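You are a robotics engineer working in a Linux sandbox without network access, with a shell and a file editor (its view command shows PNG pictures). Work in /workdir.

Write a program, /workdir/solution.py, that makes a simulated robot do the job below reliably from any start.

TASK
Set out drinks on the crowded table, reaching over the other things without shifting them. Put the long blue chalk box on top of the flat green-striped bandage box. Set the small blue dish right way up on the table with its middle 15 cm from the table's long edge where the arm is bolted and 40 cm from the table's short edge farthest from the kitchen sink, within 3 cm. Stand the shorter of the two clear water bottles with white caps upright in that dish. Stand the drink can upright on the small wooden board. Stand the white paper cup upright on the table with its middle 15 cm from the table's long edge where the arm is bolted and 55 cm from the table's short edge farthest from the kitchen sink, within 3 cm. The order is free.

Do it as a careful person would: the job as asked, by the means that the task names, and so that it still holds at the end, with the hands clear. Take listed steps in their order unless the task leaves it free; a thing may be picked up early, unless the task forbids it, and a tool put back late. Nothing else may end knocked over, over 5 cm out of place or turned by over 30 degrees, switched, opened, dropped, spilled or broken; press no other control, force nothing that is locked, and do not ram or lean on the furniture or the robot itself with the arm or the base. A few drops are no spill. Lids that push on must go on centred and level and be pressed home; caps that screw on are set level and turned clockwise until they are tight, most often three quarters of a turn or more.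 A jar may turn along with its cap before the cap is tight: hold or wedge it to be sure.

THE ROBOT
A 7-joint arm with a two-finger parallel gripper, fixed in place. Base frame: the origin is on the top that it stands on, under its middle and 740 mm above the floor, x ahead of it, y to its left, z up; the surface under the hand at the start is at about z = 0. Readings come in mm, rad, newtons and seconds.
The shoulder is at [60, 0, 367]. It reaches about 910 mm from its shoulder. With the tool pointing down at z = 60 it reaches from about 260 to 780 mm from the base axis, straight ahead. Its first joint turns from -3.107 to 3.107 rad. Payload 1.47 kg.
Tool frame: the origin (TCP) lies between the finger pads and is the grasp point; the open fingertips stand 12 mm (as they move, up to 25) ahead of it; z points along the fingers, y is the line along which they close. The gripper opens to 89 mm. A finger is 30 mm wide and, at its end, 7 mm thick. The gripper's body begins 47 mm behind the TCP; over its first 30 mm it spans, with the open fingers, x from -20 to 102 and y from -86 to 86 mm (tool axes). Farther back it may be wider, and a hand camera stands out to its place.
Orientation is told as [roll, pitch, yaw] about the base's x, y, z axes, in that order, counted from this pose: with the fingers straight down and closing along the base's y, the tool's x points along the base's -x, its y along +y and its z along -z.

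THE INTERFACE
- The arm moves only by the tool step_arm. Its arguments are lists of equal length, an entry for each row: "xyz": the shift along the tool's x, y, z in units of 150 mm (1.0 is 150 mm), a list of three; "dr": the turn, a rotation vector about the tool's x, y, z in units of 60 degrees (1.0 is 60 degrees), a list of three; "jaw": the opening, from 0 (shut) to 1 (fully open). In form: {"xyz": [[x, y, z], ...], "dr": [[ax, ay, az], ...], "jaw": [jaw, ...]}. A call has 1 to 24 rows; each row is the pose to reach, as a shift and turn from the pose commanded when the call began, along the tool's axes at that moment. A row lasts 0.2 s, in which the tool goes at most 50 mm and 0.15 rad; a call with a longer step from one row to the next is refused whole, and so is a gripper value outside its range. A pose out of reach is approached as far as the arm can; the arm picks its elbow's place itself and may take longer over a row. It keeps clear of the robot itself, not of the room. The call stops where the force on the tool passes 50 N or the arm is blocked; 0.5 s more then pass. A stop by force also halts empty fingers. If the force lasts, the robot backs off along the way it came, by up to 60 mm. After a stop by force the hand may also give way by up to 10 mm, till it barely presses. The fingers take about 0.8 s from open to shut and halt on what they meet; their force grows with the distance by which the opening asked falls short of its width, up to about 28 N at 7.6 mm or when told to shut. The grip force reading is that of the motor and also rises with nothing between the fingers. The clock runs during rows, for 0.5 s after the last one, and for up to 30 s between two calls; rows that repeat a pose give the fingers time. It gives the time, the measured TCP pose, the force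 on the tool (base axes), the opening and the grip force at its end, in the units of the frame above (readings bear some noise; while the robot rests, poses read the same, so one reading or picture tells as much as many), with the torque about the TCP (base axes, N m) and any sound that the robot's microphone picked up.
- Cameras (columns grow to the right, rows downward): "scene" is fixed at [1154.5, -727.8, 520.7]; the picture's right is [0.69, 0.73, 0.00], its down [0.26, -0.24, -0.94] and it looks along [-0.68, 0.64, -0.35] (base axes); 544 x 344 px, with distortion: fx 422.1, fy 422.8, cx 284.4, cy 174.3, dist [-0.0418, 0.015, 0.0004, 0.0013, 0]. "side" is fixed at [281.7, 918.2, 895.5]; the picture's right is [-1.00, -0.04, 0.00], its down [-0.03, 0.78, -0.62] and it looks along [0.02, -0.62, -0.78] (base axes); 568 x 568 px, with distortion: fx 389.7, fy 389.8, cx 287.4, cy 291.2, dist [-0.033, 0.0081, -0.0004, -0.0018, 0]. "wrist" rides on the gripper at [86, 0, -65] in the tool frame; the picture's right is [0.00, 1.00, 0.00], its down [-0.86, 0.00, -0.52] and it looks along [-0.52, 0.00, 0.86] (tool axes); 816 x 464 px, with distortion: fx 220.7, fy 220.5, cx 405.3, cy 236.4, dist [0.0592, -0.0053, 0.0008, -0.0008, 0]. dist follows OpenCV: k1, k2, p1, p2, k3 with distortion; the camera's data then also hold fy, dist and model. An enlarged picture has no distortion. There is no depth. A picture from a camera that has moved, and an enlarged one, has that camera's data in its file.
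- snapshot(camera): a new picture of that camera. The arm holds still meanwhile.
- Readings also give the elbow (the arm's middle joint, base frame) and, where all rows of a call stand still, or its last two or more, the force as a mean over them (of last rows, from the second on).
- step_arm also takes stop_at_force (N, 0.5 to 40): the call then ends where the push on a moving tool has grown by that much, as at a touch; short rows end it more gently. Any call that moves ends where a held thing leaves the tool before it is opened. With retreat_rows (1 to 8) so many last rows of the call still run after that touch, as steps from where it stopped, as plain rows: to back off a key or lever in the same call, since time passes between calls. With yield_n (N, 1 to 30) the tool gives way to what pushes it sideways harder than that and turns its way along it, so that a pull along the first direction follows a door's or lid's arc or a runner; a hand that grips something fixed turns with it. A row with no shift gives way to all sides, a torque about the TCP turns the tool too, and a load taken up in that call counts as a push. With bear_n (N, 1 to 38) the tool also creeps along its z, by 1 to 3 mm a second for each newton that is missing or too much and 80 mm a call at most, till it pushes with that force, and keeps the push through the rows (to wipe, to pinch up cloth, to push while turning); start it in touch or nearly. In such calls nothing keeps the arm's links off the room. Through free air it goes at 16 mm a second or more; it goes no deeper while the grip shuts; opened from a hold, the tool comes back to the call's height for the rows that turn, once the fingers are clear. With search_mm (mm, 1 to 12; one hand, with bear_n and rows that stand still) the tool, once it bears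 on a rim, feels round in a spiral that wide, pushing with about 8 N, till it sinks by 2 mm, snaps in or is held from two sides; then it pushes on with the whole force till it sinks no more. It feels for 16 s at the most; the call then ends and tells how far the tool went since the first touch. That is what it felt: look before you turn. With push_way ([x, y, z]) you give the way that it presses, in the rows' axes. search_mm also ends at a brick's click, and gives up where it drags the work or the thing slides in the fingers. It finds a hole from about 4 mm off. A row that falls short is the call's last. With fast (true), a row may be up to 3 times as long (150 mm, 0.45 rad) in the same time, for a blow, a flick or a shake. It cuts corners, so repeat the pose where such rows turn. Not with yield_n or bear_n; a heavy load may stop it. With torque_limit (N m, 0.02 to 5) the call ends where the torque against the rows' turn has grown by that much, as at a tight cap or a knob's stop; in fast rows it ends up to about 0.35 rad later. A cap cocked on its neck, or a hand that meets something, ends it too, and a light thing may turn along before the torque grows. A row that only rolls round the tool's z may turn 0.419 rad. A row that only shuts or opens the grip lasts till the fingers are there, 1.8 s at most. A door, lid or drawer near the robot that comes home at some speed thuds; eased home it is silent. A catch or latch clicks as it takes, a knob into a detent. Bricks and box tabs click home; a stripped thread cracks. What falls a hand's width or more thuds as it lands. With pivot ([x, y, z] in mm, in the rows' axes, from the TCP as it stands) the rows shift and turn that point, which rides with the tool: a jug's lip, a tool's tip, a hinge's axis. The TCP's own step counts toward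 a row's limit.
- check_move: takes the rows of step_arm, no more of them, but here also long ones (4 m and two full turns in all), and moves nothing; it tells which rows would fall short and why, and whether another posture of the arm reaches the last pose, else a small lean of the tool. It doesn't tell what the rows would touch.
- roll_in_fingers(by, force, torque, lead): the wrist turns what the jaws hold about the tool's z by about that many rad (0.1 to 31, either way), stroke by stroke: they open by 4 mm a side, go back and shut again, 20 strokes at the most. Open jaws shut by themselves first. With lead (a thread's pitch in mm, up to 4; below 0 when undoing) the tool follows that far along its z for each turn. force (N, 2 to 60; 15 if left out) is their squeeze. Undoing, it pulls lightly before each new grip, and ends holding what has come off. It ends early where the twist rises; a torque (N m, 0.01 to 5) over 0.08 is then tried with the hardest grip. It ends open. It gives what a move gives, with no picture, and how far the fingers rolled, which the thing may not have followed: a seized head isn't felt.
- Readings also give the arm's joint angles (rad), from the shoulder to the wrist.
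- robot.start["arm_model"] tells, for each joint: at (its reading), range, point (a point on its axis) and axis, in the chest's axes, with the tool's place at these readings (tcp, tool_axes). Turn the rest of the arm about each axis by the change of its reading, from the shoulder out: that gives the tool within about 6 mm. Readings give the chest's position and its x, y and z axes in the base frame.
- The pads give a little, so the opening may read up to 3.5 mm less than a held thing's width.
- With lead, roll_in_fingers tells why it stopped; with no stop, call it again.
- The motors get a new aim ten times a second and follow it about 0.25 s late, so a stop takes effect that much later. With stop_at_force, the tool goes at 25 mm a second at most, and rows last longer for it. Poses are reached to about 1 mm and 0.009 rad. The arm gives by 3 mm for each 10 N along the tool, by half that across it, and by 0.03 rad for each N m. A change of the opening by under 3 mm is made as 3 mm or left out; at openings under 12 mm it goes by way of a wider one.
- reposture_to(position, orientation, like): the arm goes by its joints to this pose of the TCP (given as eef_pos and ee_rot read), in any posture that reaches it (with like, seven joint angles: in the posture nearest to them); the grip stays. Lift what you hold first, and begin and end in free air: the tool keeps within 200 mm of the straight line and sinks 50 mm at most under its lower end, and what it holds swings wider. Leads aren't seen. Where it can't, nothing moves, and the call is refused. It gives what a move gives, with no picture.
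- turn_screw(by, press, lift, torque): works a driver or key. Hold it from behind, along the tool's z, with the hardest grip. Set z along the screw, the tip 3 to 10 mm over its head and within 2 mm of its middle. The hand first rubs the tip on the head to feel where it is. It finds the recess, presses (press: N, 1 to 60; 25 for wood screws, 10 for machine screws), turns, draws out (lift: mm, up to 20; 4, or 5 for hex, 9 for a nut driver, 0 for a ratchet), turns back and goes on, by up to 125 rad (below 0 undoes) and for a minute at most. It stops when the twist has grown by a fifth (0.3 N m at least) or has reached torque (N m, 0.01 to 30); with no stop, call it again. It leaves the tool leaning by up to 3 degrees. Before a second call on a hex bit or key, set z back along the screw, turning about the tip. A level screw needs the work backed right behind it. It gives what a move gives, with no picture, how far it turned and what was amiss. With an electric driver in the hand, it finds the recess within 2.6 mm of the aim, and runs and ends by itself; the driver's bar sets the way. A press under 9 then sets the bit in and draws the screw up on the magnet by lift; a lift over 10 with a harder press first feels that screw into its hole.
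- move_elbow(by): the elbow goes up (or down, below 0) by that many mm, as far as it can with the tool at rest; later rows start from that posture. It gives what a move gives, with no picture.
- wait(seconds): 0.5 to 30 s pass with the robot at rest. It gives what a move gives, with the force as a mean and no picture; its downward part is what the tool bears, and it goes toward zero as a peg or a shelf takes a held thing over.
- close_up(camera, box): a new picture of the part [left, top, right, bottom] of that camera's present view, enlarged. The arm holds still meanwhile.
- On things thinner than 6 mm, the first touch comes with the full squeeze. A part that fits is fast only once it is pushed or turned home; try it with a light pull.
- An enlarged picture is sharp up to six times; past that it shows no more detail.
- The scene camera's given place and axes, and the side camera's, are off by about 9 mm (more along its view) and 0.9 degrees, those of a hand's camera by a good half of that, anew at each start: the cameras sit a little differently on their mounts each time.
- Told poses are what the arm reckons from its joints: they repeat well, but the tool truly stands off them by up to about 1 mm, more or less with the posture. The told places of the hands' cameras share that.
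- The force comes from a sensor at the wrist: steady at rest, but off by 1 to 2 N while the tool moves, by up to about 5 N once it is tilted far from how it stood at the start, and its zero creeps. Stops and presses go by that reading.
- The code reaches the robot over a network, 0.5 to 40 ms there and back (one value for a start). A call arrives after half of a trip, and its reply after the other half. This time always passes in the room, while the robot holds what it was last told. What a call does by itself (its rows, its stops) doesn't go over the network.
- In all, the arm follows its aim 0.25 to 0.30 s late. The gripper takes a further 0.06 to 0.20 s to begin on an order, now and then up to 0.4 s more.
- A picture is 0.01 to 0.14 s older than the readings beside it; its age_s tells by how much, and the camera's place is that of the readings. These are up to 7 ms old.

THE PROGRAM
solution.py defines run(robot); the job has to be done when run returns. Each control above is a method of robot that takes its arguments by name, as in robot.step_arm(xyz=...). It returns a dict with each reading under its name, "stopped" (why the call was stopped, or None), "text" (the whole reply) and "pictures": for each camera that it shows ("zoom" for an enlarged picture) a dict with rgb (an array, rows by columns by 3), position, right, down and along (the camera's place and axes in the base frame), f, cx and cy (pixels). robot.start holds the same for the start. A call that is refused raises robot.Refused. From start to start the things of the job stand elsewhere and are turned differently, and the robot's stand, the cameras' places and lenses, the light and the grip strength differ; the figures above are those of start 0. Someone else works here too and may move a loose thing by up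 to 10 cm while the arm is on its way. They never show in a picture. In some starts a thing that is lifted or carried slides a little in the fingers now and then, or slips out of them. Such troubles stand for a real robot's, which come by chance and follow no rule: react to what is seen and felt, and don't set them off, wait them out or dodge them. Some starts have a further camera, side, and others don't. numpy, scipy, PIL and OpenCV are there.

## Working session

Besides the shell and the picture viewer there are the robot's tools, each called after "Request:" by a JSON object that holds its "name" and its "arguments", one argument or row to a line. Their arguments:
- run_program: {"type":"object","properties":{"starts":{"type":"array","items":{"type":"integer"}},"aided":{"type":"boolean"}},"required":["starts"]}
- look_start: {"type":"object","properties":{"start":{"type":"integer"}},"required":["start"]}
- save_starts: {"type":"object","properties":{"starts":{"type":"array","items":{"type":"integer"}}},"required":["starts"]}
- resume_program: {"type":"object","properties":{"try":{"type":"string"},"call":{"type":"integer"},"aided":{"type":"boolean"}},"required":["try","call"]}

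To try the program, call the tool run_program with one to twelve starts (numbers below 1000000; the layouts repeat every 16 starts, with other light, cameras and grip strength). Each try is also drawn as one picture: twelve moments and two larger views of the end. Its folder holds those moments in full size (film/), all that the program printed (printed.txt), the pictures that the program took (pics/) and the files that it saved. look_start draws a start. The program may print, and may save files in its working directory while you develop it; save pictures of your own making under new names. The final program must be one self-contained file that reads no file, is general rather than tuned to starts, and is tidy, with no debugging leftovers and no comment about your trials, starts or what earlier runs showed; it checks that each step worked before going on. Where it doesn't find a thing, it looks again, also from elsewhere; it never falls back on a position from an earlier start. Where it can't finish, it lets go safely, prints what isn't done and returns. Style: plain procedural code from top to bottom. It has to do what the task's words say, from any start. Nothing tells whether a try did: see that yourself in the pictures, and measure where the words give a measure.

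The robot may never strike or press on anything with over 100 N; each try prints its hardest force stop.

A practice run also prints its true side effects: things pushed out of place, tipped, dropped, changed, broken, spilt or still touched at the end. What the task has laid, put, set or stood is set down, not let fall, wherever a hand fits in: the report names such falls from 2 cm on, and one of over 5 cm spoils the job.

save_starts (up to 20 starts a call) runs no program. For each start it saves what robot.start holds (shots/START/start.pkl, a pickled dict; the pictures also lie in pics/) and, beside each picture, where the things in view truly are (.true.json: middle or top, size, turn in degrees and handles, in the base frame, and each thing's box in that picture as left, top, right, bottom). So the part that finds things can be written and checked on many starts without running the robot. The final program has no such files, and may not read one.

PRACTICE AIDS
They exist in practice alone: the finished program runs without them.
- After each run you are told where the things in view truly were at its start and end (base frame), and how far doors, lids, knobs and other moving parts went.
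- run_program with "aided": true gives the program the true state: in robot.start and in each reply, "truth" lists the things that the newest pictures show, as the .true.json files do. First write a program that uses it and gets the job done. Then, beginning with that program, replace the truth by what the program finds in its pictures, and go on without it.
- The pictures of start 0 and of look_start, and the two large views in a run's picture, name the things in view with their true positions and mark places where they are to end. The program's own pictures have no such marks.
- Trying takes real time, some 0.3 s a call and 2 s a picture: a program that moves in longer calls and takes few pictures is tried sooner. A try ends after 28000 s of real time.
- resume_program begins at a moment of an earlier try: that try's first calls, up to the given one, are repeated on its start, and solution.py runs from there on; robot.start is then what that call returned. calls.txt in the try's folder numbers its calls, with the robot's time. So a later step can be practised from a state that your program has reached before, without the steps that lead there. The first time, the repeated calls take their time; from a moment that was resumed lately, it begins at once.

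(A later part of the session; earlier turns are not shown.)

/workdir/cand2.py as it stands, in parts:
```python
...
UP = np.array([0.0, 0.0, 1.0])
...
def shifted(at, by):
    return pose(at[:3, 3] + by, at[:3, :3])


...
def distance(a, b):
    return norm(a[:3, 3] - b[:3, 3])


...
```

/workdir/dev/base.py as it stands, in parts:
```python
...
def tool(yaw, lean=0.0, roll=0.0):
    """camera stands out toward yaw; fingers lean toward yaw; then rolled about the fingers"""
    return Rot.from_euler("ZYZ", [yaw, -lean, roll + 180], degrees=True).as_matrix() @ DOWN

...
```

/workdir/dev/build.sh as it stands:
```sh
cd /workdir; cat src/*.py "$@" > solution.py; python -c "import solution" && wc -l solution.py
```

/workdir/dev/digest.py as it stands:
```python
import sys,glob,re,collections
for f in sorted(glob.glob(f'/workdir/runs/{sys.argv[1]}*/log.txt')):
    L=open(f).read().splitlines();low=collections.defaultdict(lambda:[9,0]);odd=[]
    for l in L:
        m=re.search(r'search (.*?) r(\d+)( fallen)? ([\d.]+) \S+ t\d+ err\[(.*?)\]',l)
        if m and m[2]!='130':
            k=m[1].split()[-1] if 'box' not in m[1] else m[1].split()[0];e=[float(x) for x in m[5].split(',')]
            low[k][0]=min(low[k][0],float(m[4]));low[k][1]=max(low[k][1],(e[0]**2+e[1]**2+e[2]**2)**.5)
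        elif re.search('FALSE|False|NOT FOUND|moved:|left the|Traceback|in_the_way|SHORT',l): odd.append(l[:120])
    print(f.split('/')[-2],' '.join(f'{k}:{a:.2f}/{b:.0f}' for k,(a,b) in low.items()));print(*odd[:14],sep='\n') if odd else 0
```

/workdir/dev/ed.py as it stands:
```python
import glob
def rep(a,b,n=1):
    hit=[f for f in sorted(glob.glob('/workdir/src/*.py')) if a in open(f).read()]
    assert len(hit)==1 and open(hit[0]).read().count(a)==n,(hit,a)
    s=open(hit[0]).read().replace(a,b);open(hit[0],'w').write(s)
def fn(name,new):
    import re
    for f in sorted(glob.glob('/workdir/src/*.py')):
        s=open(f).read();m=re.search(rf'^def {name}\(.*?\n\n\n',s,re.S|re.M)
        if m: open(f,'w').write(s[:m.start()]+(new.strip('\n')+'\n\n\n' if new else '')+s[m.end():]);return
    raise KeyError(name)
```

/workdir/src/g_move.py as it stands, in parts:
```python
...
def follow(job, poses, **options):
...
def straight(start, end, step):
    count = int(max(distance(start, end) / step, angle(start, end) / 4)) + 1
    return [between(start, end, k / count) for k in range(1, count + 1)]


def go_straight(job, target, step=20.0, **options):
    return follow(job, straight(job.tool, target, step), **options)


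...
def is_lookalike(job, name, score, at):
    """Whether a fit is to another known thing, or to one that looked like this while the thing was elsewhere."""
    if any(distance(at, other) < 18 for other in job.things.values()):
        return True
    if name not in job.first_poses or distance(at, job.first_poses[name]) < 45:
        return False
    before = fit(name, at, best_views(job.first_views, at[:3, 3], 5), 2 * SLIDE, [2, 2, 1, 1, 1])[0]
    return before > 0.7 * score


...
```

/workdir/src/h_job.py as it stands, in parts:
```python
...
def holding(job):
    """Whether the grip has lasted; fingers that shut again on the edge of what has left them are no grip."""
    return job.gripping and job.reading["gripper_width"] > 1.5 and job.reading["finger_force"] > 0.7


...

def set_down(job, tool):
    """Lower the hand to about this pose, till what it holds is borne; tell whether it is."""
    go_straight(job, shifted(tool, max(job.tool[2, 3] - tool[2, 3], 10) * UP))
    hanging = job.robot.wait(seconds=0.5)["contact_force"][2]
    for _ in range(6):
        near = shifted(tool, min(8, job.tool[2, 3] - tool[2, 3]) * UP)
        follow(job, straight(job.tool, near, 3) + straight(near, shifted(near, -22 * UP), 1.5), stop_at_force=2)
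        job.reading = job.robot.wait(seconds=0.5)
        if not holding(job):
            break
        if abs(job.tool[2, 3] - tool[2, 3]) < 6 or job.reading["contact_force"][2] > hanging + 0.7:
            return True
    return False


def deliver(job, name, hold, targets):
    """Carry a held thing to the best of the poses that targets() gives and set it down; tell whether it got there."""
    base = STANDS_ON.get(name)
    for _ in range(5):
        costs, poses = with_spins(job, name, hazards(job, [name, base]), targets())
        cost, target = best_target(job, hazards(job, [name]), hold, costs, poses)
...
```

View /workdir/tmp/a.png

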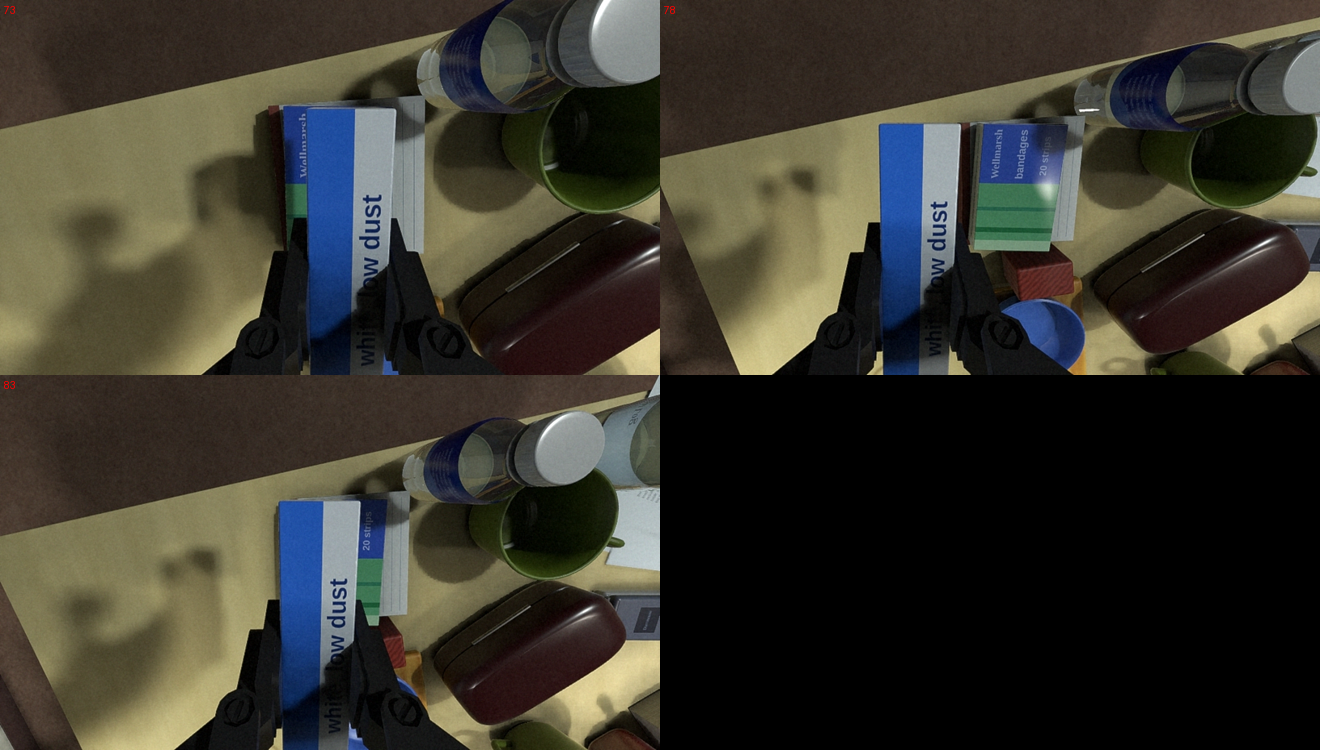

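```bash
cd /workdir; cat > tmp/e.py <<'E'
exec(open('dev/ed.py').read())
rep('''    if any(distance(at, other) < 18 for other in job.things.values()):''','''    if any(distance(at, job.things[other]) < 18 for other in job.things if other != name):''')
fn('set_down','''
def set_down(job, tool):
    """Lower the hand to about this pose, till what it holds is borne; tell whether it is.

    A touch at another height, as after a slide in the fingers, counts if it takes weight or is felt there again.
    """
    go_straight(job, shifted(tool, max(job.tool[2, 3] - tool[2, 3], 10) * UP))
    hanging = job.robot.wait(seconds=0.5)["contact_force"][2]
    for _ in range(6):
        before = job.reading["eef_pos"][2]
        near = shifted(tool, min(8, job.tool[2, 3] - tool[2, 3]) * UP)
        follow(job, straight(job.tool, near, 3) + straight(near, shifted(near, -22 * UP), 1.5), stop_at_force=2)
        job.reading = job.robot.wait(seconds=0.5)
        if not holding(job):
            break
        height = job.reading["eef_pos"][2]
        if abs(height - tool[2, 3]) < 6 or before - height < 1 or job.reading["contact_force"][2] > hanging + 0.7:
            return True
    return False
''')
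E
python3 tmp/e.py; sh dev/build.sh; grep -n "set_down" runs/017_start205/log.txt | cut -c1-140; awk '/set_down FALSE/{f=1} {print}' runs/017_start205/log.txt | grep -B12 -A3 "set_down FALSE" | cut -c1-130 | head -50
```

```text
1259 solution.py
66:233 p66  303s set_down True [363,47,37,17,-90,0] dz4.2 F[0.9,0.2,-0.8] q[0.8,0.5,0.0,2.8,0.1,-0.4,1.5]
99:373 p99  458s set_down FALSE [536,25,121,12,0,0] dz31.3 F[0.8,0.1,-2.3] q[0.4,0.5,0.0,2.2,0.0,0.3,-0.0]
124:476 p122 585s set_down True [295,46,55,-11,77,3] dz-0.3 F[0.4,-0.3,0.8] q[0.8,0.3,0.0,2.7,0.1,0.4,-1.4]
164:597 p151 730s set_down True [422,49,80,-60,0,0] dz-1.2 F[-0.8,-1.2,0.9] q[0.9,1.2,-0.0,1.1,0.0,1.9,0.0]
231:896 p2381068s set_down FALSE [460,47,82,-17,-90,0] dz48.9 F[-0.7,-0.7,2.4] q[0.8,0.6,-0.0,2.0,-0.0,0.9,1.6]
344 p96  425s search drink can r140 fallen 0.41 [404,43,55] t0 err[1.0,-2.0,2.1] T0 | 0.27 d7
344 p96  425s plan drink can cost 0.0 [347,7,79,12,0,0] w53/80
349 p97  432s still_there drink can True 0.46 d0.0
352 p98  437s still_there drink can True 0.41 d0.0
353 p98  439s take drink can True w52.8 ff20.7 q[0.1,0.2,-0.0,2.8,-0.0,-0.1,0.0]
359 p99  444s still_there wooden board True 0.50 d0.0
362 p99  448s    stopped: stopped in row 3: the force on the t [545,228,121] F [0.7,0.2,-2.2] w 52.5
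364 p99  450s    stopped: stopped in row 2: the force on the t [545,228,121] F [0.8,0.1,-2.6] w 52.5
366 p99  451s    stopped: stopped in row 2: the force on the t [546,228,121] F [0.8,0.1,-2.4] w 52.5
368 p99  453s    stopped: stopped in row 2: the force on the t [546,228,121] F [0.8,0.0,-2.3] w 52.5
370 p99  455s    stopped: stopped in row 2: the force on the t [545,228,121] F [0.9,0.1,-2.5] w 52.5
372 p99  457s    stopped: stopped in row 2: the force on the t [546,228,121] F [0.9,0.0,-2.4] w 52.5
373 p99  458s set_down FALSE [536,25,121,12,0,0] dz31.3 F[0.8,0.1,-2.3] q[0.4,0.5,0.0,2.2,0.0,0.3,-0.0]
385 p102 471s search drink can r140 fallen 0.41 [542,233,63] t0 err[0.9,-2.0,-1.0] T0 | 0.32 d6
385 p102 471s work_on drink can -> True
395 p105 483s search paper cup r140 0.67 [791,-96,79] t0 err[-0.0,-1.9,-0.7] T0
--
870 p2361034s plan blue dish cost 1.9 [364,63,31,-14,-52,-12] w7/30
875 p2371043s still_there blue dish True 0.82 d0.0
878 p2381046s still_there blue dish True 0.73 d6.0
879 p2381047s take blue dish True w8.4 ff20.5 q[1.2,0.5,-0.0,2.4,-0.3,0.6,1.3]
881 p2381053s    moved: small water bottle [8,2,2] tilt 7
882 p2381054s    moved: small water bottle [77,8,-43] tilt 90
885 p2381057s    stopped: stopped in row 2: the force on the t [376,337,77] F [-0.6,-0.6,5.0] w 8.4
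887 p2381059s    stopped: stopped in row 2: the force on the t [376,337,78] F [-0.1,-0.5,3.7] w 8.0
889 p2381061s    stopped: stopped in row 2: the force on the t [376,336,79] F [-0.1,-0.4,3.4] w 7.7
891 p2381063s    stopped: stopped in row 2: the force on the t [375,336,80] F [0.0,-0.5,3.2] w 7.7
893 p2381065s    stopped: stopped in row 2: the force on the t [375,336,81] F [0.4,-0.4,2.6] w 7.3
895 p2381067s    stopped: stopped in row 2: the force on the t [374,336,82] F [-0.6,-0.5,2.3] w 7.3
896 p2381068s set_down FALSE [460,47,82,-17,-90,0] dz48.9 F[-0.7,-0.7,2.4] q[0.8,0.6,-0.0,2.0,-0.0,0.9,1.6]
908 p2411081s search blue dish r140 fallen 0.82 [303,284,12] t2 err[1.0,-1.0,-1.0] T0 | 0.81 d23
917 p2441088s search blue dish r140 fallen 0.82 [303,284,12] t1 err[1.1,-1.1,-0.6] T0 | 0.82 d24
917 p2441088s work_on blue dish -> False
```

```bash
cd /workdir; cp solution.py cand3.py; rm -rf runs/00* runs/01[0-2]_*; sh dev/build.sh dev/harness.py
```

```text
1326 solution.py
```

Request:
{"name": "run_program", "arguments": {
  "starts": [323,1157,400,401,402,404,406,409,410,412],
  "aided": true
}}

```text
start 323: the program ran to its end; ended at 415 s after 351 calls; force stops 0; side effects: none; picture: runs/036_start323/film.png
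truly, at the start (base frame, mm): blue chalk box middle [491.0, 172.0, 43.0], turned 43.0 degrees; bandage box middle [661.0, 355.0, 31.0], turned 33.0 degrees; blue dish middle [549.0, 240.0, 24.0], turned 45.0 degrees; bare table strip top [120.0, 120.0, 0.0], turned 45.0 degrees; small water bottle middle [769.0, 328.0, 63.0], turned -5.0 degrees; drink can middle [338.0, 126.0, 53.0], turned -17.0 degrees; small wooden board middle [509.0, 195.0, 6.0], turned 45.0 degrees; paper cup middle [756.0, -130.0, 80.0], turned 18.0 degrees
truly, at the end (base frame, mm): blue chalk box middle [658.0, 353.0, 59.0], turned 33.0 degrees; bandage box middle [661.0, 355.0, 31.0], turned 33.0 degrees; blue dish middle [305.0, 266.0, 13.0], turned -113.0 degrees; bare table strip top [120.0, 120.0, 0.0], turned 45.0 degrees; small water bottle middle [305.0, 266.0, 67.0], turned 17.0 degrees; drink can middle [509.0, 195.0, 64.0], turned -18.0 degrees; small wooden board middle [509.0, 195.0, 6.0], turned 45.0 degrees; paper cup middle [209.0, 161.0, 35.0], turned -74.0 degrees; red wooden block middle [609.0, 281.0, 21.0], turned 45.0 degrees; small water bottle cap middle [305.0, 266.0, 128.0], turned 17.0 degrees; large glasses case lid middle [682.0, 162.0, 45.0], turned to -0.0 degrees (shut 0.0, open 108.0); white memo pad middle [666.0, 346.0, 10.0], turned 37.0 degrees; large glasses case middle [682.0, 162.0, 14.0], turned -17.0 degrees; green cup middle [596.0, 55.0, 29.0], turned 100.0 degrees; water bottle cap middle [850.0, 230.0, 186.0], turned 10.0 degrees; green cup middle [779.0, 232.0, 29.0], turned -72.0 degrees
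truly, parts that move: flashlight switch slides from 0 (shut) to 7 (open) mm: -0 at the start, -0 to -0 on the way, -0 at the end; red tin lid turns from 0 (shut) to 108 (open) degrees: -0 at the start, -0 to -0 on the way, -0 at the end; thick catalog cover turns from 0 (shut) to 175 (open) degrees: -0 at the start, -0 to -0 on the way, -0 at the end; large glasses case lid turns from 0 (shut) to 108 (open) degrees: -0 at the start, -0 to -0 on the way, -0 at the end; phone lid turns from 0 (shut) to 155 (open) degrees: -0 at the start, -0 to -0 on the way, -0 at the end
The chalk box is in its place.
The blue dish is in its place.
The drink can is in its place.
The paper cup is in its place.
The short water bottle is in its place.

start 1157: the program ran to its end; ended at 454 s after 374 calls; force stops 0; side effects: none; picture: runs/036_start1157/film.png
truly, at the start (base frame, mm): blue chalk box middle [526.0, 207.0, 43.0], turned 43.0 degrees; bandage box middle [696.0, 390.0, 31.0], turned 33.0 degrees; blue dish middle [584.0, 276.0, 24.0], turned 45.0 degrees; bare table strip top [156.0, 156.0, 0.0], turned 45.0 degrees; small water bottle middle [805.0, 363.0, 63.0], turned -5.0 degrees; drink can middle [338.0, 61.0, 53.0], turned -171.0 degrees; small wooden board middle [545.0, 230.0, 6.0], turned 45.0 degrees; paper cup middle [791.0, -94.0, 80.0], turned 18.0 degrees; low grey mug middle [538.0, 41.0, 32.0], turned 70.0 degrees; marker cap middle [419.0, -182.0, 72.0], turned -24.0 degrees; green cup middle [477.0, -122.0, 29.0], turned -139.0 degrees; white mug middle [584.0, -60.0, 42.0], turned -128.0 degrees; green cup middle [632.0, 91.0, 29.0], turned 100.0 degrees; tub lid middle [226.0, -146.0, 44.0], turned 45.0 degrees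; vitamin bottle cap middle [617.0, -120.0, 71.0], turned 150.0 degrees; cherry drink bottle cap middle [235.0, -265.0, 145.0], turned 60.0 degrees
truly, at the end (base frame, mm): blue chalk box middle [695.0, 389.0, 59.0], turned 33.0 degrees; bandage box middle [696.0, 390.0, 31.0], turned 33.0 degrees; blue dish middle [341.0, 302.0, 13.0], turned 66.0 degrees; bare table strip top [156.0, 156.0, 0.0], turned 45.0 degrees; small water bottle middle [342.0, 301.0, 67.0], turned 17.0 degrees; drink can middle [544.0, 229.0, 64.0], turned -161.0 degrees; small wooden board middle [545.0, 230.0, 6.0], turned 45.0 degrees; paper cup middle [236.0, 198.0, 35.0], turned -77.0 degrees; red wooden block middle [644.0, 316.0, 21.0], turned 45.0 degrees; small water bottle cap middle [342.0, 301.0, 128.0], turned 17.0 degrees; large glasses case lid middle [718.0, 197.0, 45.0], turned to -0.0 degrees (shut 0.0, open 108.0); white memo pad middle [702.0, 382.0, 10.0], turned 37.0 degrees; large glasses case middle [718.0, 197.0, 14.0], turned -17.0 degrees; green cup middle [632.0, 91.0, 29.0], turned 100.0 degrees; water bottle cap middle [885.0, 266.0, 186.0], turned 10.0 degrees; green cup middle [815.0, 268.0, 29.0], turned -72.0 degrees
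truly, parts that move: flashlight switch slides from 0 (shut) to 7 (open) mm: -0 at the start, -0 to -0 on the way, -0 at the end; red tin lid turns from 0 (shut) to 108 (open) degrees: -0 at the start, -0 to -0 on the way, -0 at the end; thick catalog cover turns from 0 (shut) to 175 (open) degrees: -0 at the start, -0 to -0 on the way, -0 at the end; large glasses case lid turns from 0 (shut) to 108 (open) degrees: -0 at the start, -0 to -0 on the way, -0 at the end; phone lid turns from 0 (shut) to 155 (open) degrees: -0 at the start, -0 to -0 on the way, -0 at the end
The chalk box is in its place.
The blue dish is in its place.
The drink can is in its place.
The paper cup is in its place.
The short water bottle is in its place.

start 400: the program ran to its end; ended at 417 s after 355 calls; force stops 0; side effects: none; picture: runs/036_start400/film.png
truly, at the start (base frame, mm): blue chalk box middle [491.0, 172.0, 43.0], turned 43.0 degrees; bandage box middle [661.0, 355.0, 31.0], turned 33.0 degrees; blue dish middle [549.0, 240.0, 24.0], turned 45.0 degrees; bare table strip top [120.0, 120.0, 0.0], turned 45.0 degrees; small water bottle middle [769.0, 328.0, 63.0], turned -5.0 degrees; drink can middle [322.0, 25.0, 53.0], turned 104.0 degrees; small wooden board middle [509.0, 195.0, 6.0], turned 45.0 degrees; paper cup middle [756.0, -130.0, 80.0], turned 18.0 degrees; vitamin bottle cap middle [582.0, -155.0, 71.0], turned 150.0 degrees; low grey mug middle [503.0, 6.0, 32.0], turned 70.0 degrees; white mug middle [549.0, -95.0, 42.0], turned -128.0 degrees; marker cap middle [384.0, -217.0, 72.0], turned -24.0 degrees; green cup middle [441.0, -157.0, 29.0], turned -139.0 degrees; toothbrush middle [649.0, -57.0, 69.0], turned 72.0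 degrees; red tin lid middle [640.0, -75.0, 52.0], turned to -0.0 degrees (shut 0.0, open 108.0); vitamin bottle middle [582.0, -155.0, 37.0], turned 150.0 degrees
truly, at the end (base frame, mm): blue chalk box middle [658.0, 353.0, 59.0], turned 33.0 degrees; bandage box middle [660.0, 355.0, 31.0], turned 33.0 degrees; blue dish middle [303.0, 269.0, 13.0], turned -112.0 degrees; small water bottle middle [303.0, 269.0, 67.0], turned 18.0 degrees; drink can middle [509.0, 195.0, 64.0], turned 122.0 degrees; small wooden board middle [509.0, 195.0, 6.0], turned 45.0 degrees; paper cup middle [214.0, 164.0, 35.0], turned -74.0 degrees; red wooden block middle [609.0, 281.0, 21.0], turned 45.0 degrees; small water bottle cap middle [303.0, 269.0, 128.0], turned 18.0 degrees; large glasses case lid middle [682.0, 162.0, 45.0], turned to -0.0 degrees (shut 0.0, open 108.0); white memo pad middle [666.0, 346.0, 10.0], turned 37.0 degrees; large glasses case middle [682.0, 162.0, 14.0], turned -17.0 degrees; green cup middle [596.0, 55.0, 29.0], turned 100.0 degrees; water bottle cap middle [850.0, 230.0, 186.0], turned 10.0 degrees; green cup middle [779.0, 232.0, 29.0], turned -72.0 degrees; low grey mug middle [503.0, 6.0, 32.0], turned 70.0 degrees
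truly, parts that move: red tin lid turns from 0 (shut) to 108 (open) degrees: -0 at the start, -0 to -0 on the way, -0 at the end; flashlight switch slides from 0 (shut) to 7 (open) mm: -0 at the start, -0 to -0 on the way, -0 at the end; thick catalog cover turns from 0 (shut) to 175 (open) degrees: -0 at the start, -0 to -0 on the way, -0 at the end; large glasses case lid turns from 0 (shut) to 108 (open) degrees: -0 at the start, -0 to -0 on the way, -0 at the end; phone lid turns from 0 (shut) to 155 (open) degrees: -0 at the start, -0 to -0 on the way, -0 at the end
The chalk box is in its place.
The blue dish is in its place.
The drink can is in its place.
The paper cup is in its place.
The short water bottle is in its place.

start 401: the program ran to its end; ended at 541 s after 431 calls; force stops 0; side effects: none; picture: runs/036_start401/film.png
truly, at the start (base frame, mm): blue chalk box middle [491.0, 172.0, 43.0], turned 43.0 degrees; bandage box middle [660.0, 355.0, 31.0], turned 33.0 degrees; blue dish middle [549.0, 240.0, 24.0], turned 45.0 degrees; bare table strip top [120.0, 120.0, 0.0], turned 45.0 degrees; small water bottle middle [769.0, 328.0, 63.0], turned -5.0 degrees; drink can middle [307.0, 109.0, 53.0], turned -79.0 degrees; small wooden board middle [509.0, 195.0, 6.0], turned 45.0 degrees; paper cup middle [756.0, -129.0, 80.0], turned 18.0 degrees; marker cap middle [384.0, -217.0, 72.0], turned -24.0 degrees; vitamin bottle cap middle [582.0, -155.0, 71.0], turned 150.0 degrees; green cup middle [441.0, -157.0, 29.0], turned -139.0 degrees; flashlight switch middle [504.0, -256.0, 60.0], slid to -0.0 (shut 0.0, open 7.0); flashlight middle [514.0, -258.0, 47.0], turned 146.0 degrees; white mug middle [549.0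, -95.0, 42.0], turned -128.0 degrees; green marker middle [372.0, -253.0, 47.0], turned -24.0 degrees; white charger middle [517.0, -185.0, 20.0], turned 16.0 degrees
truly, at the end (base frame, mm): blue chalk box middle [658.0, 355.0, 59.0], turned 33.0 degrees; bandage box middle [661.0, 355.0, 31.0], turned 33.0 degrees; blue dish middle [303.0, 269.0, 13.0], turned 128.0 degrees; bare table strip top [120.0, 120.0, 0.0], turned 45.0 degrees; small water bottle middle [303.0, 268.0, 67.0], turned 22.0 degrees; drink can middle [510.0, 196.0, 64.0], turned -76.0 degrees; small wooden board middle [509.0, 195.0, 6.0], turned 45.0 degrees; paper cup middle [215.0, 163.0, 35.0], turned -80.0 degrees; red wooden block middle [609.0, 281.0, 21.0], turned 45.0 degrees; small water bottle cap middle [303.0, 268.0, 128.0], turned 22.0 degrees; large glasses case lid middle [682.0, 162.0, 45.0], turned to -0.0 degrees (shut 0.0, open 108.0); white memo pad middle [666.0, 346.0, 10.0], turned 37.0 degrees; large glasses case middle [682.0, 162.0, 14.0], turned -17.0 degrees; green cup middle [596.0, 56.0, 29.0], turned 100.0 degrees; water bottle cap middle [850.0, 231.0, 186.0], turned 10.0 degrees; green cup middle [779.0, 233.0, 29.0], turned -72.0 degrees
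truly, parts that move: flashlight switch slides from 0 (shut) to 7 (open) mm: -0 at the start, -0 to -0 on the way, -0 at the end; red tin lid turns from 0 (shut) to 108 (open) degrees: -0 at the start, -0 to -0 on the way, -0 at the end; thick catalog cover turns from 0 (shut) to 175 (open) degrees: -0 at the start, -0 to -0 on the way, -0 at the end; large glasses case lid turns from 0 (shut) to 108 (open) degrees: -0 at the start, -0 to -0 on the way, -0 at the end; phone lid turns from 0 (shut) to 155 (open) degrees: -0 at the start, -0 to -0 on the way, -0 at the end
The chalk box is in its place.
The blue dish is in its place.
The drink can is in its place.
The paper cup is in its place.
The short water bottle is in its place.

start 402: the program ran to its end; ended at 437 s after 369 calls; force stops 0; side effects: none; picture: runs/036_start402/film.png
truly, at the start (base frame, mm): blue chalk box middle [526.0, 207.0, 43.0], turned 43.0 degrees; bandage box middle [696.0, 390.0, 31.0], turned 33.0 degrees; blue dish middle [584.0, 276.0, 24.0], turned 45.0 degrees; bare table strip top [156.0, 156.0, 0.0], turned 45.0 degrees; small water bottle middle [805.0, 363.0, 63.0], turned -5.0 degrees; drink can middle [376.0, 197.0, 53.0], turned 137.0 degrees; small wooden board middle [545.0, 230.0, 6.0], turned 45.0 degrees; paper cup middle [791.0, -94.0, 80.0], turned 18.0 degrees; low grey mug middle [538.0, 41.0, 32.0], turned 70.0 degrees; vitamin bottle cap middle [617.0, -120.0, 71.0], turned 150.0 degrees; white mug middle [584.0, -60.0, 42.0], turned -128.0 degrees; toothbrush middle [685.0, -22.0, 69.0], turned 72.0 degrees; green cup middle [632.0, 91.0, 29.0], turned 100.0 degrees; red tin lid middle [675.0, -40.0, 52.0], turned to -0.0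 degrees (shut 0.0, open 108.0); green cup middle [477.0, -122.0, 29.0], turned -139.0 degrees; marker cap middle [419.0, -182.0, 72.0], turned -24.0 degrees
truly, at the end (base frame, mm): blue chalk box middle [695.0, 389.0, 59.0], turned 33.0 degrees; bandage box middle [696.0, 390.0, 31.0], turned 33.0 degrees; blue dish middle [334.0, 299.0, 13.0], turned 50.0 degrees; bare table strip top [156.0, 156.0, 0.0], turned 45.0 degrees; small water bottle middle [335.0, 299.0, 67.0], turned 18.0 degrees; drink can middle [543.0, 229.0, 64.0], turned 129.0 degrees; small wooden board middle [545.0, 230.0, 6.0], turned 45.0 degrees; paper cup middle [235.0, 197.0, 35.0], turned -77.0 degrees; red wooden block middle [644.0, 316.0, 21.0], turned 45.0 degrees; small water bottle cap middle [335.0, 299.0, 128.0], turned 18.0 degrees; large glasses case lid middle [718.0, 197.0, 45.0], turned to -0.0 degrees (shut 0.0, open 108.0); white memo pad middle [702.0, 382.0, 10.0], turned 37.0 degrees; large glasses case middle [718.0, 197.0, 14.0], turned -17.0 degrees; green cup middle [632.0, 91.0, 29.0], turned 100.0 degrees; water bottle cap middle [885.0, 266.0, 186.0], turned 10.0 degrees; green cup middle [815.0, 268.0, 29.0], turned -72.0 degrees
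truly, parts that move: red tin lid turns from 0 (shut) to 108 (open) degrees: -0 at the start, -0 to -0 on the way, -0 at the end; flashlight switch slides from 0 (shut) to 7 (open) mm: -0 at the start, -0 to -0 on the way, -0 at the end; thick catalog cover turns from 0 (shut) to 175 (open) degrees: -0 at the start, -0 to -0 on the way, -0 at the end; large glasses case lid turns from 0 (shut) to 108 (open) degrees: -0 at the start, -0 to -0 on the way, -0 at the end; phone lid turns from 0 (shut) to 155 (open) degrees: -0 at the start, -0 to -0 on the way, -0 at the end
The chalk box is in its place.
The blue dish is in its place.
The drink can is in its place.
The paper cup is in its place.
The short water bottle is in its place.

start 404: the program ran to its end; ended at 415 s after 353 calls; force stops 0; side effects: none; picture: runs/036_start404/film.png
truly, at the start (base frame, mm): blue chalk box middle [491.0, 172.0, 43.0], turned 43.0 degrees; bandage box middle [661.0, 355.0, 31.0], turned 33.0 degrees; blue dish middle [549.0, 240.0, 24.0], turned 45.0 degrees; bare table strip top [120.0, 120.0, 0.0], turned 45.0 degrees; small water bottle middle [769.0, 328.0, 63.0], turned -5.0 degrees; drink can middle [276.0, 54.0, 53.0], turned -162.0 degrees; small wooden board middle [509.0, 195.0, 6.0], turned 45.0 degrees; paper cup middle [756.0, -130.0, 80.0], turned 18.0 degrees; vitamin bottle cap middle [582.0, -155.0, 71.0], turned 150.0 degrees; marker cap middle [384.0, -217.0, 72.0], turned -24.0 degrees; green cup middle [441.0, -157.0, 29.0], turned -139.0 degrees; white mug middle [549.0, -95.0, 42.0], turned -128.0 degrees; low grey mug middle [503.0, 6.0, 32.0], turned 70.0 degrees; flashlight switch middle [503.0, -256.0, 60.0],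 slid to -0.0 (shut 0.0, open 7.0); white charger middle [517.0, -185.0, 20.0], turned 16.0 degrees; vitamin bottle middle [582.0, -155.0, 37.0], turned 150.0 degrees
truly, at the end (base frame, mm): blue chalk box middle [658.0, 354.0, 59.0], turned 33.0 degrees; bandage box middle [661.0, 355.0, 31.0], turned 33.0 degrees; blue dish middle [302.0, 267.0, 13.0], turned -113.0 degrees; small water bottle middle [302.0, 269.0, 67.0], turned 33.0 degrees; drink can middle [507.0, 193.0, 64.0], turned -152.0 degrees; small wooden board middle [509.0, 195.0, 6.0], turned 45.0 degrees; paper cup middle [214.0, 161.0, 35.0], turned -135.0 degrees; red wooden block middle [609.0, 281.0, 21.0], turned 45.0 degrees; small water bottle cap middle [302.0, 269.0, 128.0], turned 33.0 degrees; large glasses case lid middle [682.0, 162.0, 45.0], turned to -0.0 degrees (shut 0.0, open 108.0); white memo pad middle [666.0, 346.0, 10.0], turned 37.0 degrees; large glasses case middle [682.0, 162.0, 14.0], turned -17.0 degrees; green cup middle [596.0, 55.0, 29.0], turned 100.0 degrees; water bottle cap middle [850.0, 230.0, 186.0], turned 10.0 degrees; green cup middle [779.0, 232.0, 29.0], turned -72.0 degrees; low grey mug middle [503.0, 6.0, 32.0], turned 70.0 degrees
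truly, parts that move: flashlight switch slides from 0 (shut) to 7 (open) mm: -0 at the start, -0 to -0 on the way, -0 at the end; red tin lid turns from 0 (shut) to 108 (open) degrees: -0 at the start, -0 to -0 on the way, -0 at the end; thick catalog cover turns from 0 (shut) to 175 (open) degrees: -0 at the start, -0 to -0 on the way, -0 at the end; large glasses case lid turns from 0 (shut) to 108 (open) degrees: -0 at the start, -0 to -0 on the way, -0 at the end; phone lid turns from 0 (shut) to 155 (open) degrees: -0 at the start, -0 to -0 on the way, -0 at the end
The chalk box is in its place.
The blue dish is in its place.
The drink can is in its place.
The paper cup is in its place.
The short water bottle is in its place.

start 406: the program ran to its end; ended at 482 s after 404 calls; force stops 0; side effects: none; picture: runs/036_start406/film.png
truly, at the start (base frame, mm): blue chalk box middle [526.0, 207.0, 43.0], turned 43.0 degrees; bandage box middle [696.0, 390.0, 31.0], turned 33.0 degrees; blue dish middle [584.0, 276.0, 24.0], turned 45.0 degrees; bare table strip top [156.0, 156.0, 0.0], turned 45.0 degrees; small water bottle middle [805.0, 363.0, 63.0], turned -5.0 degrees; drink can middle [309.0, -9.0, 53.0], turned 56.0 degrees; small wooden board middle [545.0, 230.0, 6.0], turned 45.0 degrees; paper cup middle [791.0, -94.0, 80.0], turned 18.0 degrees
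truly, at the end (base frame, mm): blue chalk box middle [696.0, 390.0, 59.0], turned 33.0 degrees; bandage box middle [696.0, 390.0, 31.0], turned 33.0 degrees; blue dish middle [341.0, 305.0, 13.0], turned 71.0 degrees; bare table strip top [156.0, 156.0, 0.0], turned 45.0 degrees; small water bottle middle [341.0, 304.0, 67.0], turned 17.0 degrees; drink can middle [545.0, 230.0, 64.0], turned 83.0 degrees; small wooden board middle [545.0, 230.0, 6.0], turned 45.0 degrees; paper cup middle [233.0, 198.0, 35.0], turned -76.0 degrees; red wooden block middle [644.0, 316.0, 21.0], turned 45.0 degrees; small water bottle cap middle [341.0, 304.0, 128.0], turned 17.0 degrees; large glasses case lid middle [718.0, 197.0, 45.0], turned to -0.0 degrees (shut 0.0, open 108.0); white memo pad middle [702.0, 382.0, 10.0], turned 37.0 degrees; large glasses case middle [718.0, 197.0, 14.0], turned -17.0 degrees; green cup middle [632.0, 91.0, 29.0], turned 100.0 degrees; water bottle cap middle [885.0, 266.0, 186.0], turned 10.0 degrees; green cup middle [815.0, 268.0, 29.0], turned -72.0 degrees
truly, parts that move: flashlight switch slides from 0 (shut) to 7 (open) mm: -0 at the start, -0 to -0 on the way, -0 at the end; red tin lid turns from 0 (shut) to 108 (open) degrees: -0 at the start, -0 to -0 on the way, -0 at the end; thick catalog cover turns from 0 (shut) to 175 (open) degrees: -0 at the start, -0 to -0 on the way, -0 at the end; large glasses case lid turns from 0 (shut) to 108 (open) degrees: -0 at the start, -0 to -0 on the way, -0 at the end; phone lid turns from 0 (shut) to 155 (open) degrees: -0 at the start, -0 to -0 on the way, -0 at the end
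The chalk box is in its place.
The blue dish is in its place.
The drink can is in its place.
The paper cup is in its place.
The short water bottle is in its place.

start 409: the program ran to its end; ended at 443 s after 370 calls; force stops 0; side effects: none; picture: runs/036_start409/film.png
truly, at the start (base frame, mm): blue chalk box middle [226.0, 469.0, 43.0], turned 88.0 degrees; bandage box middle [216.0, 718.0, 31.0], turned 78.0 degrees; blue dish middle [218.0, 558.0, 24.0], turned 90.0 degrees; bare table strip top [0.0, 170.0, 0.0], turned 90.0 degrees; small water bottle middle [312.0, 776.0, 63.0], turned 40.0 degrees; drink can middle [242.0, 181.0, 53.0], turned 23.0 degrees; small wooden board middle [222.0, 498.0, 6.0], turned 90.0 degrees; paper cup middle [626.0, 443.0, 80.0], turned 63.0 degrees; red wooden block middle [232.0, 629.0, 21.0], turned 90.0 degrees
truly, at the end (base frame, mm): blue chalk box middle [213.0, 716.0, 59.0], turned 78.0 degrees; bandage box middle [216.0, 718.0, 31.0], turned 78.0 degrees; blue dish middle [24.0, 408.0, 13.0], turned 112.0 degrees; bare table strip top [0.0, 170.0, 0.0], turned 90.0 degrees; small water bottle middle [23.0, 410.0, 67.0], turned 66.0 degrees; drink can middle [221.0, 499.0, 64.0], turned 46.0 degrees; small wooden board middle [222.0, 498.0, 6.0], turned 90.0 degrees; paper cup middle [24.0, 274.0, 35.0], turned -29.0 degrees; red wooden block middle [232.0, 629.0, 21.0], turned 90.0 degrees; small water bottle cap middle [23.0, 410.0, 128.0], turned 66.0 degrees; large glasses case lid middle [368.0, 597.0, 45.0], turned to -0.0 degrees (shut 0.0, open 108.0); white memo pad middle [226.0, 716.0, 10.0], turned 82.0 degrees; large glasses case middle [368.0, 597.0,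 14.0], turned 28.0 degrees; green cup middle [382.0, 461.0, 29.0], turned 145.0 degrees; water bottle cap middle [438.0, 764.0, 186.0], turned 55.0 degrees; green cup middle [386.0, 716.0, 29.0], turned -27.0 degrees
truly, parts that move: flashlight switch slides from 0 (shut) to 7 (open) mm: -0 at the start, -0 to -0 on the way, -0 at the end; small glasses case lid turns from 0 (shut) to 108 (open) degrees: -0 at the start, -0 to -0 on the way, -0 at the end; red tin lid turns from 0 (shut) to 108 (open) degrees: -0 at the start, -0 to -0 on the way, -0 at the end; thick catalog cover turns from 0 (shut) to 175 (open) degrees: -0 at the start, -0 to -0 on the way, -0 at the end; large glasses case lid turns from 0 (shut) to 108 (open) degrees: -0 at the start, -0 to -0 on the way, -0 at the end; phone lid turns from 0 (shut) to 155 (open) degrees: -0 at the start, -0 to -0 on the way, -0 at the end
The chalk box is in its place.
The blue dish is in its place.
The drink can is in its place.
The paper cup is in its place.
The short water bottle is in its place.

start 410: the program ran to its end; ended at 443 s after 362 calls; force stops 0; side effects: none; picture: runs/036_start410/film.png
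truly, at the start (base frame, mm): blue chalk box middle [469.0, -226.0, 43.0], turned -2.0 degrees; bandage box middle [718.0, -216.0, 31.0], turned -12.0 degrees; blue dish middle [558.0, -218.0, 24.0], turned 0.0 degrees; bare table strip top [170.0, 0.0, 0.0], turned 0.0 degrees; small water bottle middle [776.0, -312.0, 63.0], turned -50.0 degrees; drink can middle [159.0, -160.0, 53.0], turned 68.0 degrees; small wooden board middle [498.0, -222.0, 6.0], turned 0.0 degrees; paper cup middle [443.0, -626.0, 80.0], turned -27.0 degrees; marker cap middle [118.0, -425.0, 72.0], turned -69.0 degrees; flashlight switch middle [175.0, -537.0, 60.0], slid to -0.0 (shut 0.0, open 7.0); vitamin bottle cap middle [302.0, -521.0, 71.0], turned 105.0 degrees; flashlight middle [181.0, -547.0, 47.0], turned 101.0 degrees; wrist strap middle [194.0, -559.0, 44.0]; flashlight tail cap middle [112.0, -559.0, 45.0], turned 101.0 degrees; green marker middle [84.0, -442.0, 47.0], turned -69.0 degrees; green cup middle [201.0, -423.0, 29.0], turned 176.0 degrees
truly, at the end (base frame, mm): blue chalk box middle [715.0, -217.0, 59.0], turned 168.0 degrees; bandage box middle [718.0, -216.0, 31.0], turned -12.0 degrees; blue dish middle [403.0, -27.0, 13.0], turned -164.0 degrees; bare table strip top [170.0, 0.0, 0.0], turned 0.0 degrees; small water bottle middle [402.0, -29.0, 67.0], turned -16.0 degrees; drink can middle [497.0, -223.0, 64.0], turned 100.0 degrees; small wooden board middle [498.0, -222.0, 6.0], turned 0.0 degrees; paper cup middle [255.0, -26.0, 35.0], turned -108.0 degrees; small water bottle cap middle [402.0, -29.0, 128.0], turned -16.0 degrees; red wooden block middle [629.0, -232.0, 21.0], turned 0.0 degrees; large glasses case lid middle [597.0, -368.0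, 45.0], turned to -0.0 degrees (shut 0.0, open 108.0); white memo pad middle [716.0, -226.0, 10.0], turned -8.0 degrees; large glasses case middle [597.0, -368.0, 14.0], turned -62.0 degrees; green cup middle [461.0, -382.0, 29.0], turned 55.0 degrees; water bottle cap middle [764.0, -438.0, 186.0], turned -35.0 degrees; green cup middle [716.0, -387.0, 29.0], turned -117.0 degrees
truly, parts that move: flashlight switch slides from 0 (shut) to 7 (open) mm: -0 at the start, -0 to -0 on the way, -0 at the end; red tin lid turns from 0 (shut) to 108 (open) degrees: -0 at the start, -0 to -0 on the way, -0 at the end; large glasses case lid turns from 0 (shut) to 108 (open) degrees: -0 at the start, -0 to -0 on the way, -0 at the end; thick catalog cover turns from 0 (shut) to 175 (open) degrees: -0 at the start, -0 to -0 on the way, -0 at the end; phone lid turns from 0 (shut) to 155 (open) degrees: -0 at the start, -0 to -0 on the way, -0 at the end
The chalk box is in its place.
The blue dish is in its place.
The drink can is in its place.
The paper cup is in its place.
The short water bottle is in its place.

start 412: the program ran to its end; ended at 449 s after 372 calls; force stops 0; side effects: none; picture: runs/036_start412/film.png
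truly, at the start (base frame, mm): blue chalk box middle [526.0, 207.0, 43.0], turned 43.0 degrees; bandage box middle [696.0, 390.0, 31.0], turned 33.0 degrees; blue dish middle [584.0, 276.0, 24.0], turned 45.0 degrees; bare table strip top [156.0, 156.0, 0.0], turned 45.0 degrees; small water bottle middle [805.0, 363.0, 63.0], turned -5.0 degrees; drink can middle [334.0, 3.0, 53.0], turned 46.0 degrees; small wooden board middle [545.0, 230.0, 6.0], turned 45.0 degrees; paper cup middle [791.0, -94.0, 80.0], turned 18.0 degrees; red wooden block middle [644.0, 316.0, 21.0], turned 45.0 degrees; low grey mug middle [538.0, 41.0, 32.0], turned 70.0 degrees; large glasses case lid middle [718.0, 197.0, 45.0], turned to -0.0 degrees (shut 0.0, open 108.0); green cup middle [632.0, 91.0, 29.0], turned 100.0 degrees; large glasses case middle [718.0, 197.0, 14.0], turned -17.0 degrees; white memo pad middle [702.0, 382.0, 10.0], turned 37.0 degrees; small water bottle cap middle [805.0, 363.0, 124.0], turned -5.0 degrees; toothbrush middle [685.0, -22.0, 69.0], turned 72.0 degrees
truly, at the end (base frame, mm): blue chalk box middle [694.0, 389.0, 59.0], turned 33.0 degrees; bandage box middle [696.0, 390.0, 31.0], turned 33.0 degrees; blue dish middle [335.0, 299.0, 13.0], turned 66.0 degrees; bare table strip top [156.0, 156.0, 0.0], turned 45.0 degrees; small water bottle middle [339.0, 301.0, 67.0], turned 19.0 degrees; drink can middle [545.0, 230.0, 64.0], turned 71.0 degrees; small wooden board middle [545.0, 230.0, 6.0], turned 45.0 degrees; paper cup middle [234.0, 198.0, 35.0], turned -134.0 degrees; red wooden block middle [644.0, 316.0, 21.0], turned 45.0 degrees; small water bottle cap middle [339.0, 301.0, 128.0], turned 19.0 degrees; large glasses case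 lid middle [718.0, 197.0, 45.0], turned to -0.0 degrees (shut 0.0, open 108.0); white memo pad middle [702.0, 382.0, 10.0], turned 37.0 degrees; large glasses case middle [718.0, 197.0, 14.0], turned -17.0 degrees; green cup middle [632.0, 91.0, 29.0], turned 100.0 degrees; water bottle cap middle [885.0, 266.0, 186.0], turned 10.0 degrees; green cup middle [815.0, 268.0, 29.0], turned -72.0 degrees
truly, parts that move: large glasses case lid turns from 0 (shut) to 108 (open) degrees: -0 at the start, -0 to -0 on the way, -0 at the end; flashlight switch slides from 0 (shut) to 7 (open) mm: -0 at the start, -0 to -0 on the way, -0 at the end; red tin lid turns from 0 (shut) to 108 (open) degrees: -0 at the start, -0 to -0 on the way, -0 at the end; thick catalog cover turns from 0 (shut) to 175 (open) degrees: -0 at the start, -0 to -0 on the way, -0 at the end; phone lid turns from 0 (shut) to 155 (open) degrees: -0 at the start, -0 to -0 on the way, -0 at the end
The chalk box is in its place.
The blue dish is in its place.
The drink can is in its place.
The paper cup is in its place.
The short water bottle is in its place.
```

```bash
cd /workdir; sh dev/build.sh; python3 dev/digest.py $(ls runs | tail -1 | cut -c1-3)
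```

```text
1259 solution.py
036_start1157 chalk:0.52/3 can:0.34/3 cup:0.42/5 bottle:0.45/3 dish:0.76/2 bandage:0.52/2 board:0.52/5
 76 p21  114s still_there bandage box FALSE 0.00 d0.0
036_start323 chalk:0.52/2 can:0.38/2 cup:0.42/1 bottle:0.47/2 dish:0.79/2 bandage:0.54/3 board:0.52/4
036_start400 chalk:0.53/2 can:0.37/3 cup:0.39/3 bottle:0.47/2 dish:0.80/3 bandage:0.58/3 board:0.54/3
036_start401 chalk:0.56/2 can:0.38/2 cup:0.41/2 bottle:0.49/2 dish:0.78/2 bandage:0.60/1 board:0.58/2
113 p29  163s carry FALSE
125 p32  177s work_on blue dish -> False
296 p68  394s carry FALSE
308 p71  406s work_on short water bottle -> False
036_start402 chalk:0.54/2 can:0.39/2 cup:0.43/2 bottle:0.43/2 dish:0.81/2 bandage:0.59/2 board:0.57/2
 73 p21  106s still_there bandage box FALSE 0.00 d0.0
036_start404 chalk:0.54/3 can:0.37/3 cup:0.40/4 bottle:0.46/3 dish:0.79/3 bandage:0.57/5 board:0.56/3
036_start406 chalk:0.55/2 can:0.38/2 cup:0.44/2 bottle:0.43/2 dish:0.77/2 bandage:0.59/3 board:0.57/3
 73 p21  108s still_there bandage box FALSE 0.00 d0.0
117 p30  163s    moved: blue dish [-66,-75,0] tilt 0
119 p31  164s still_there blue dish FALSE 0.57 d102.2
122 p31  168s take blue dish FALSE w30.0 ff0.0 q[0.4,0.1,0.1,2.3,-0.0,0.5,-1.6]
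140 p37  185s work_on blue dish -> False
036_start409 chalk:0.53/2 can:0.39/2 cup:0.48/2 bottle:0.37/2 dish:0.79/3 bandage:0.57/2 board:0.55/3
 74 p21  108s still_there bandage box FALSE 0.00 d0.0
036_start410 chalk:0.58/2 can:0.36/3 cup:0.43/2 bottle:0.44/3 dish:0.81/2 bandage:0.61/3 board:0.55/3
036_start412 chalk:0.54/1 can:0.40/2 cup:0.43/2 bottle:0.44/2 dish:0.79/2 bandage:0.58/3 board:0.56/3
 76 p21  111s still_there bandage box FALSE 0.00 d0.0
```

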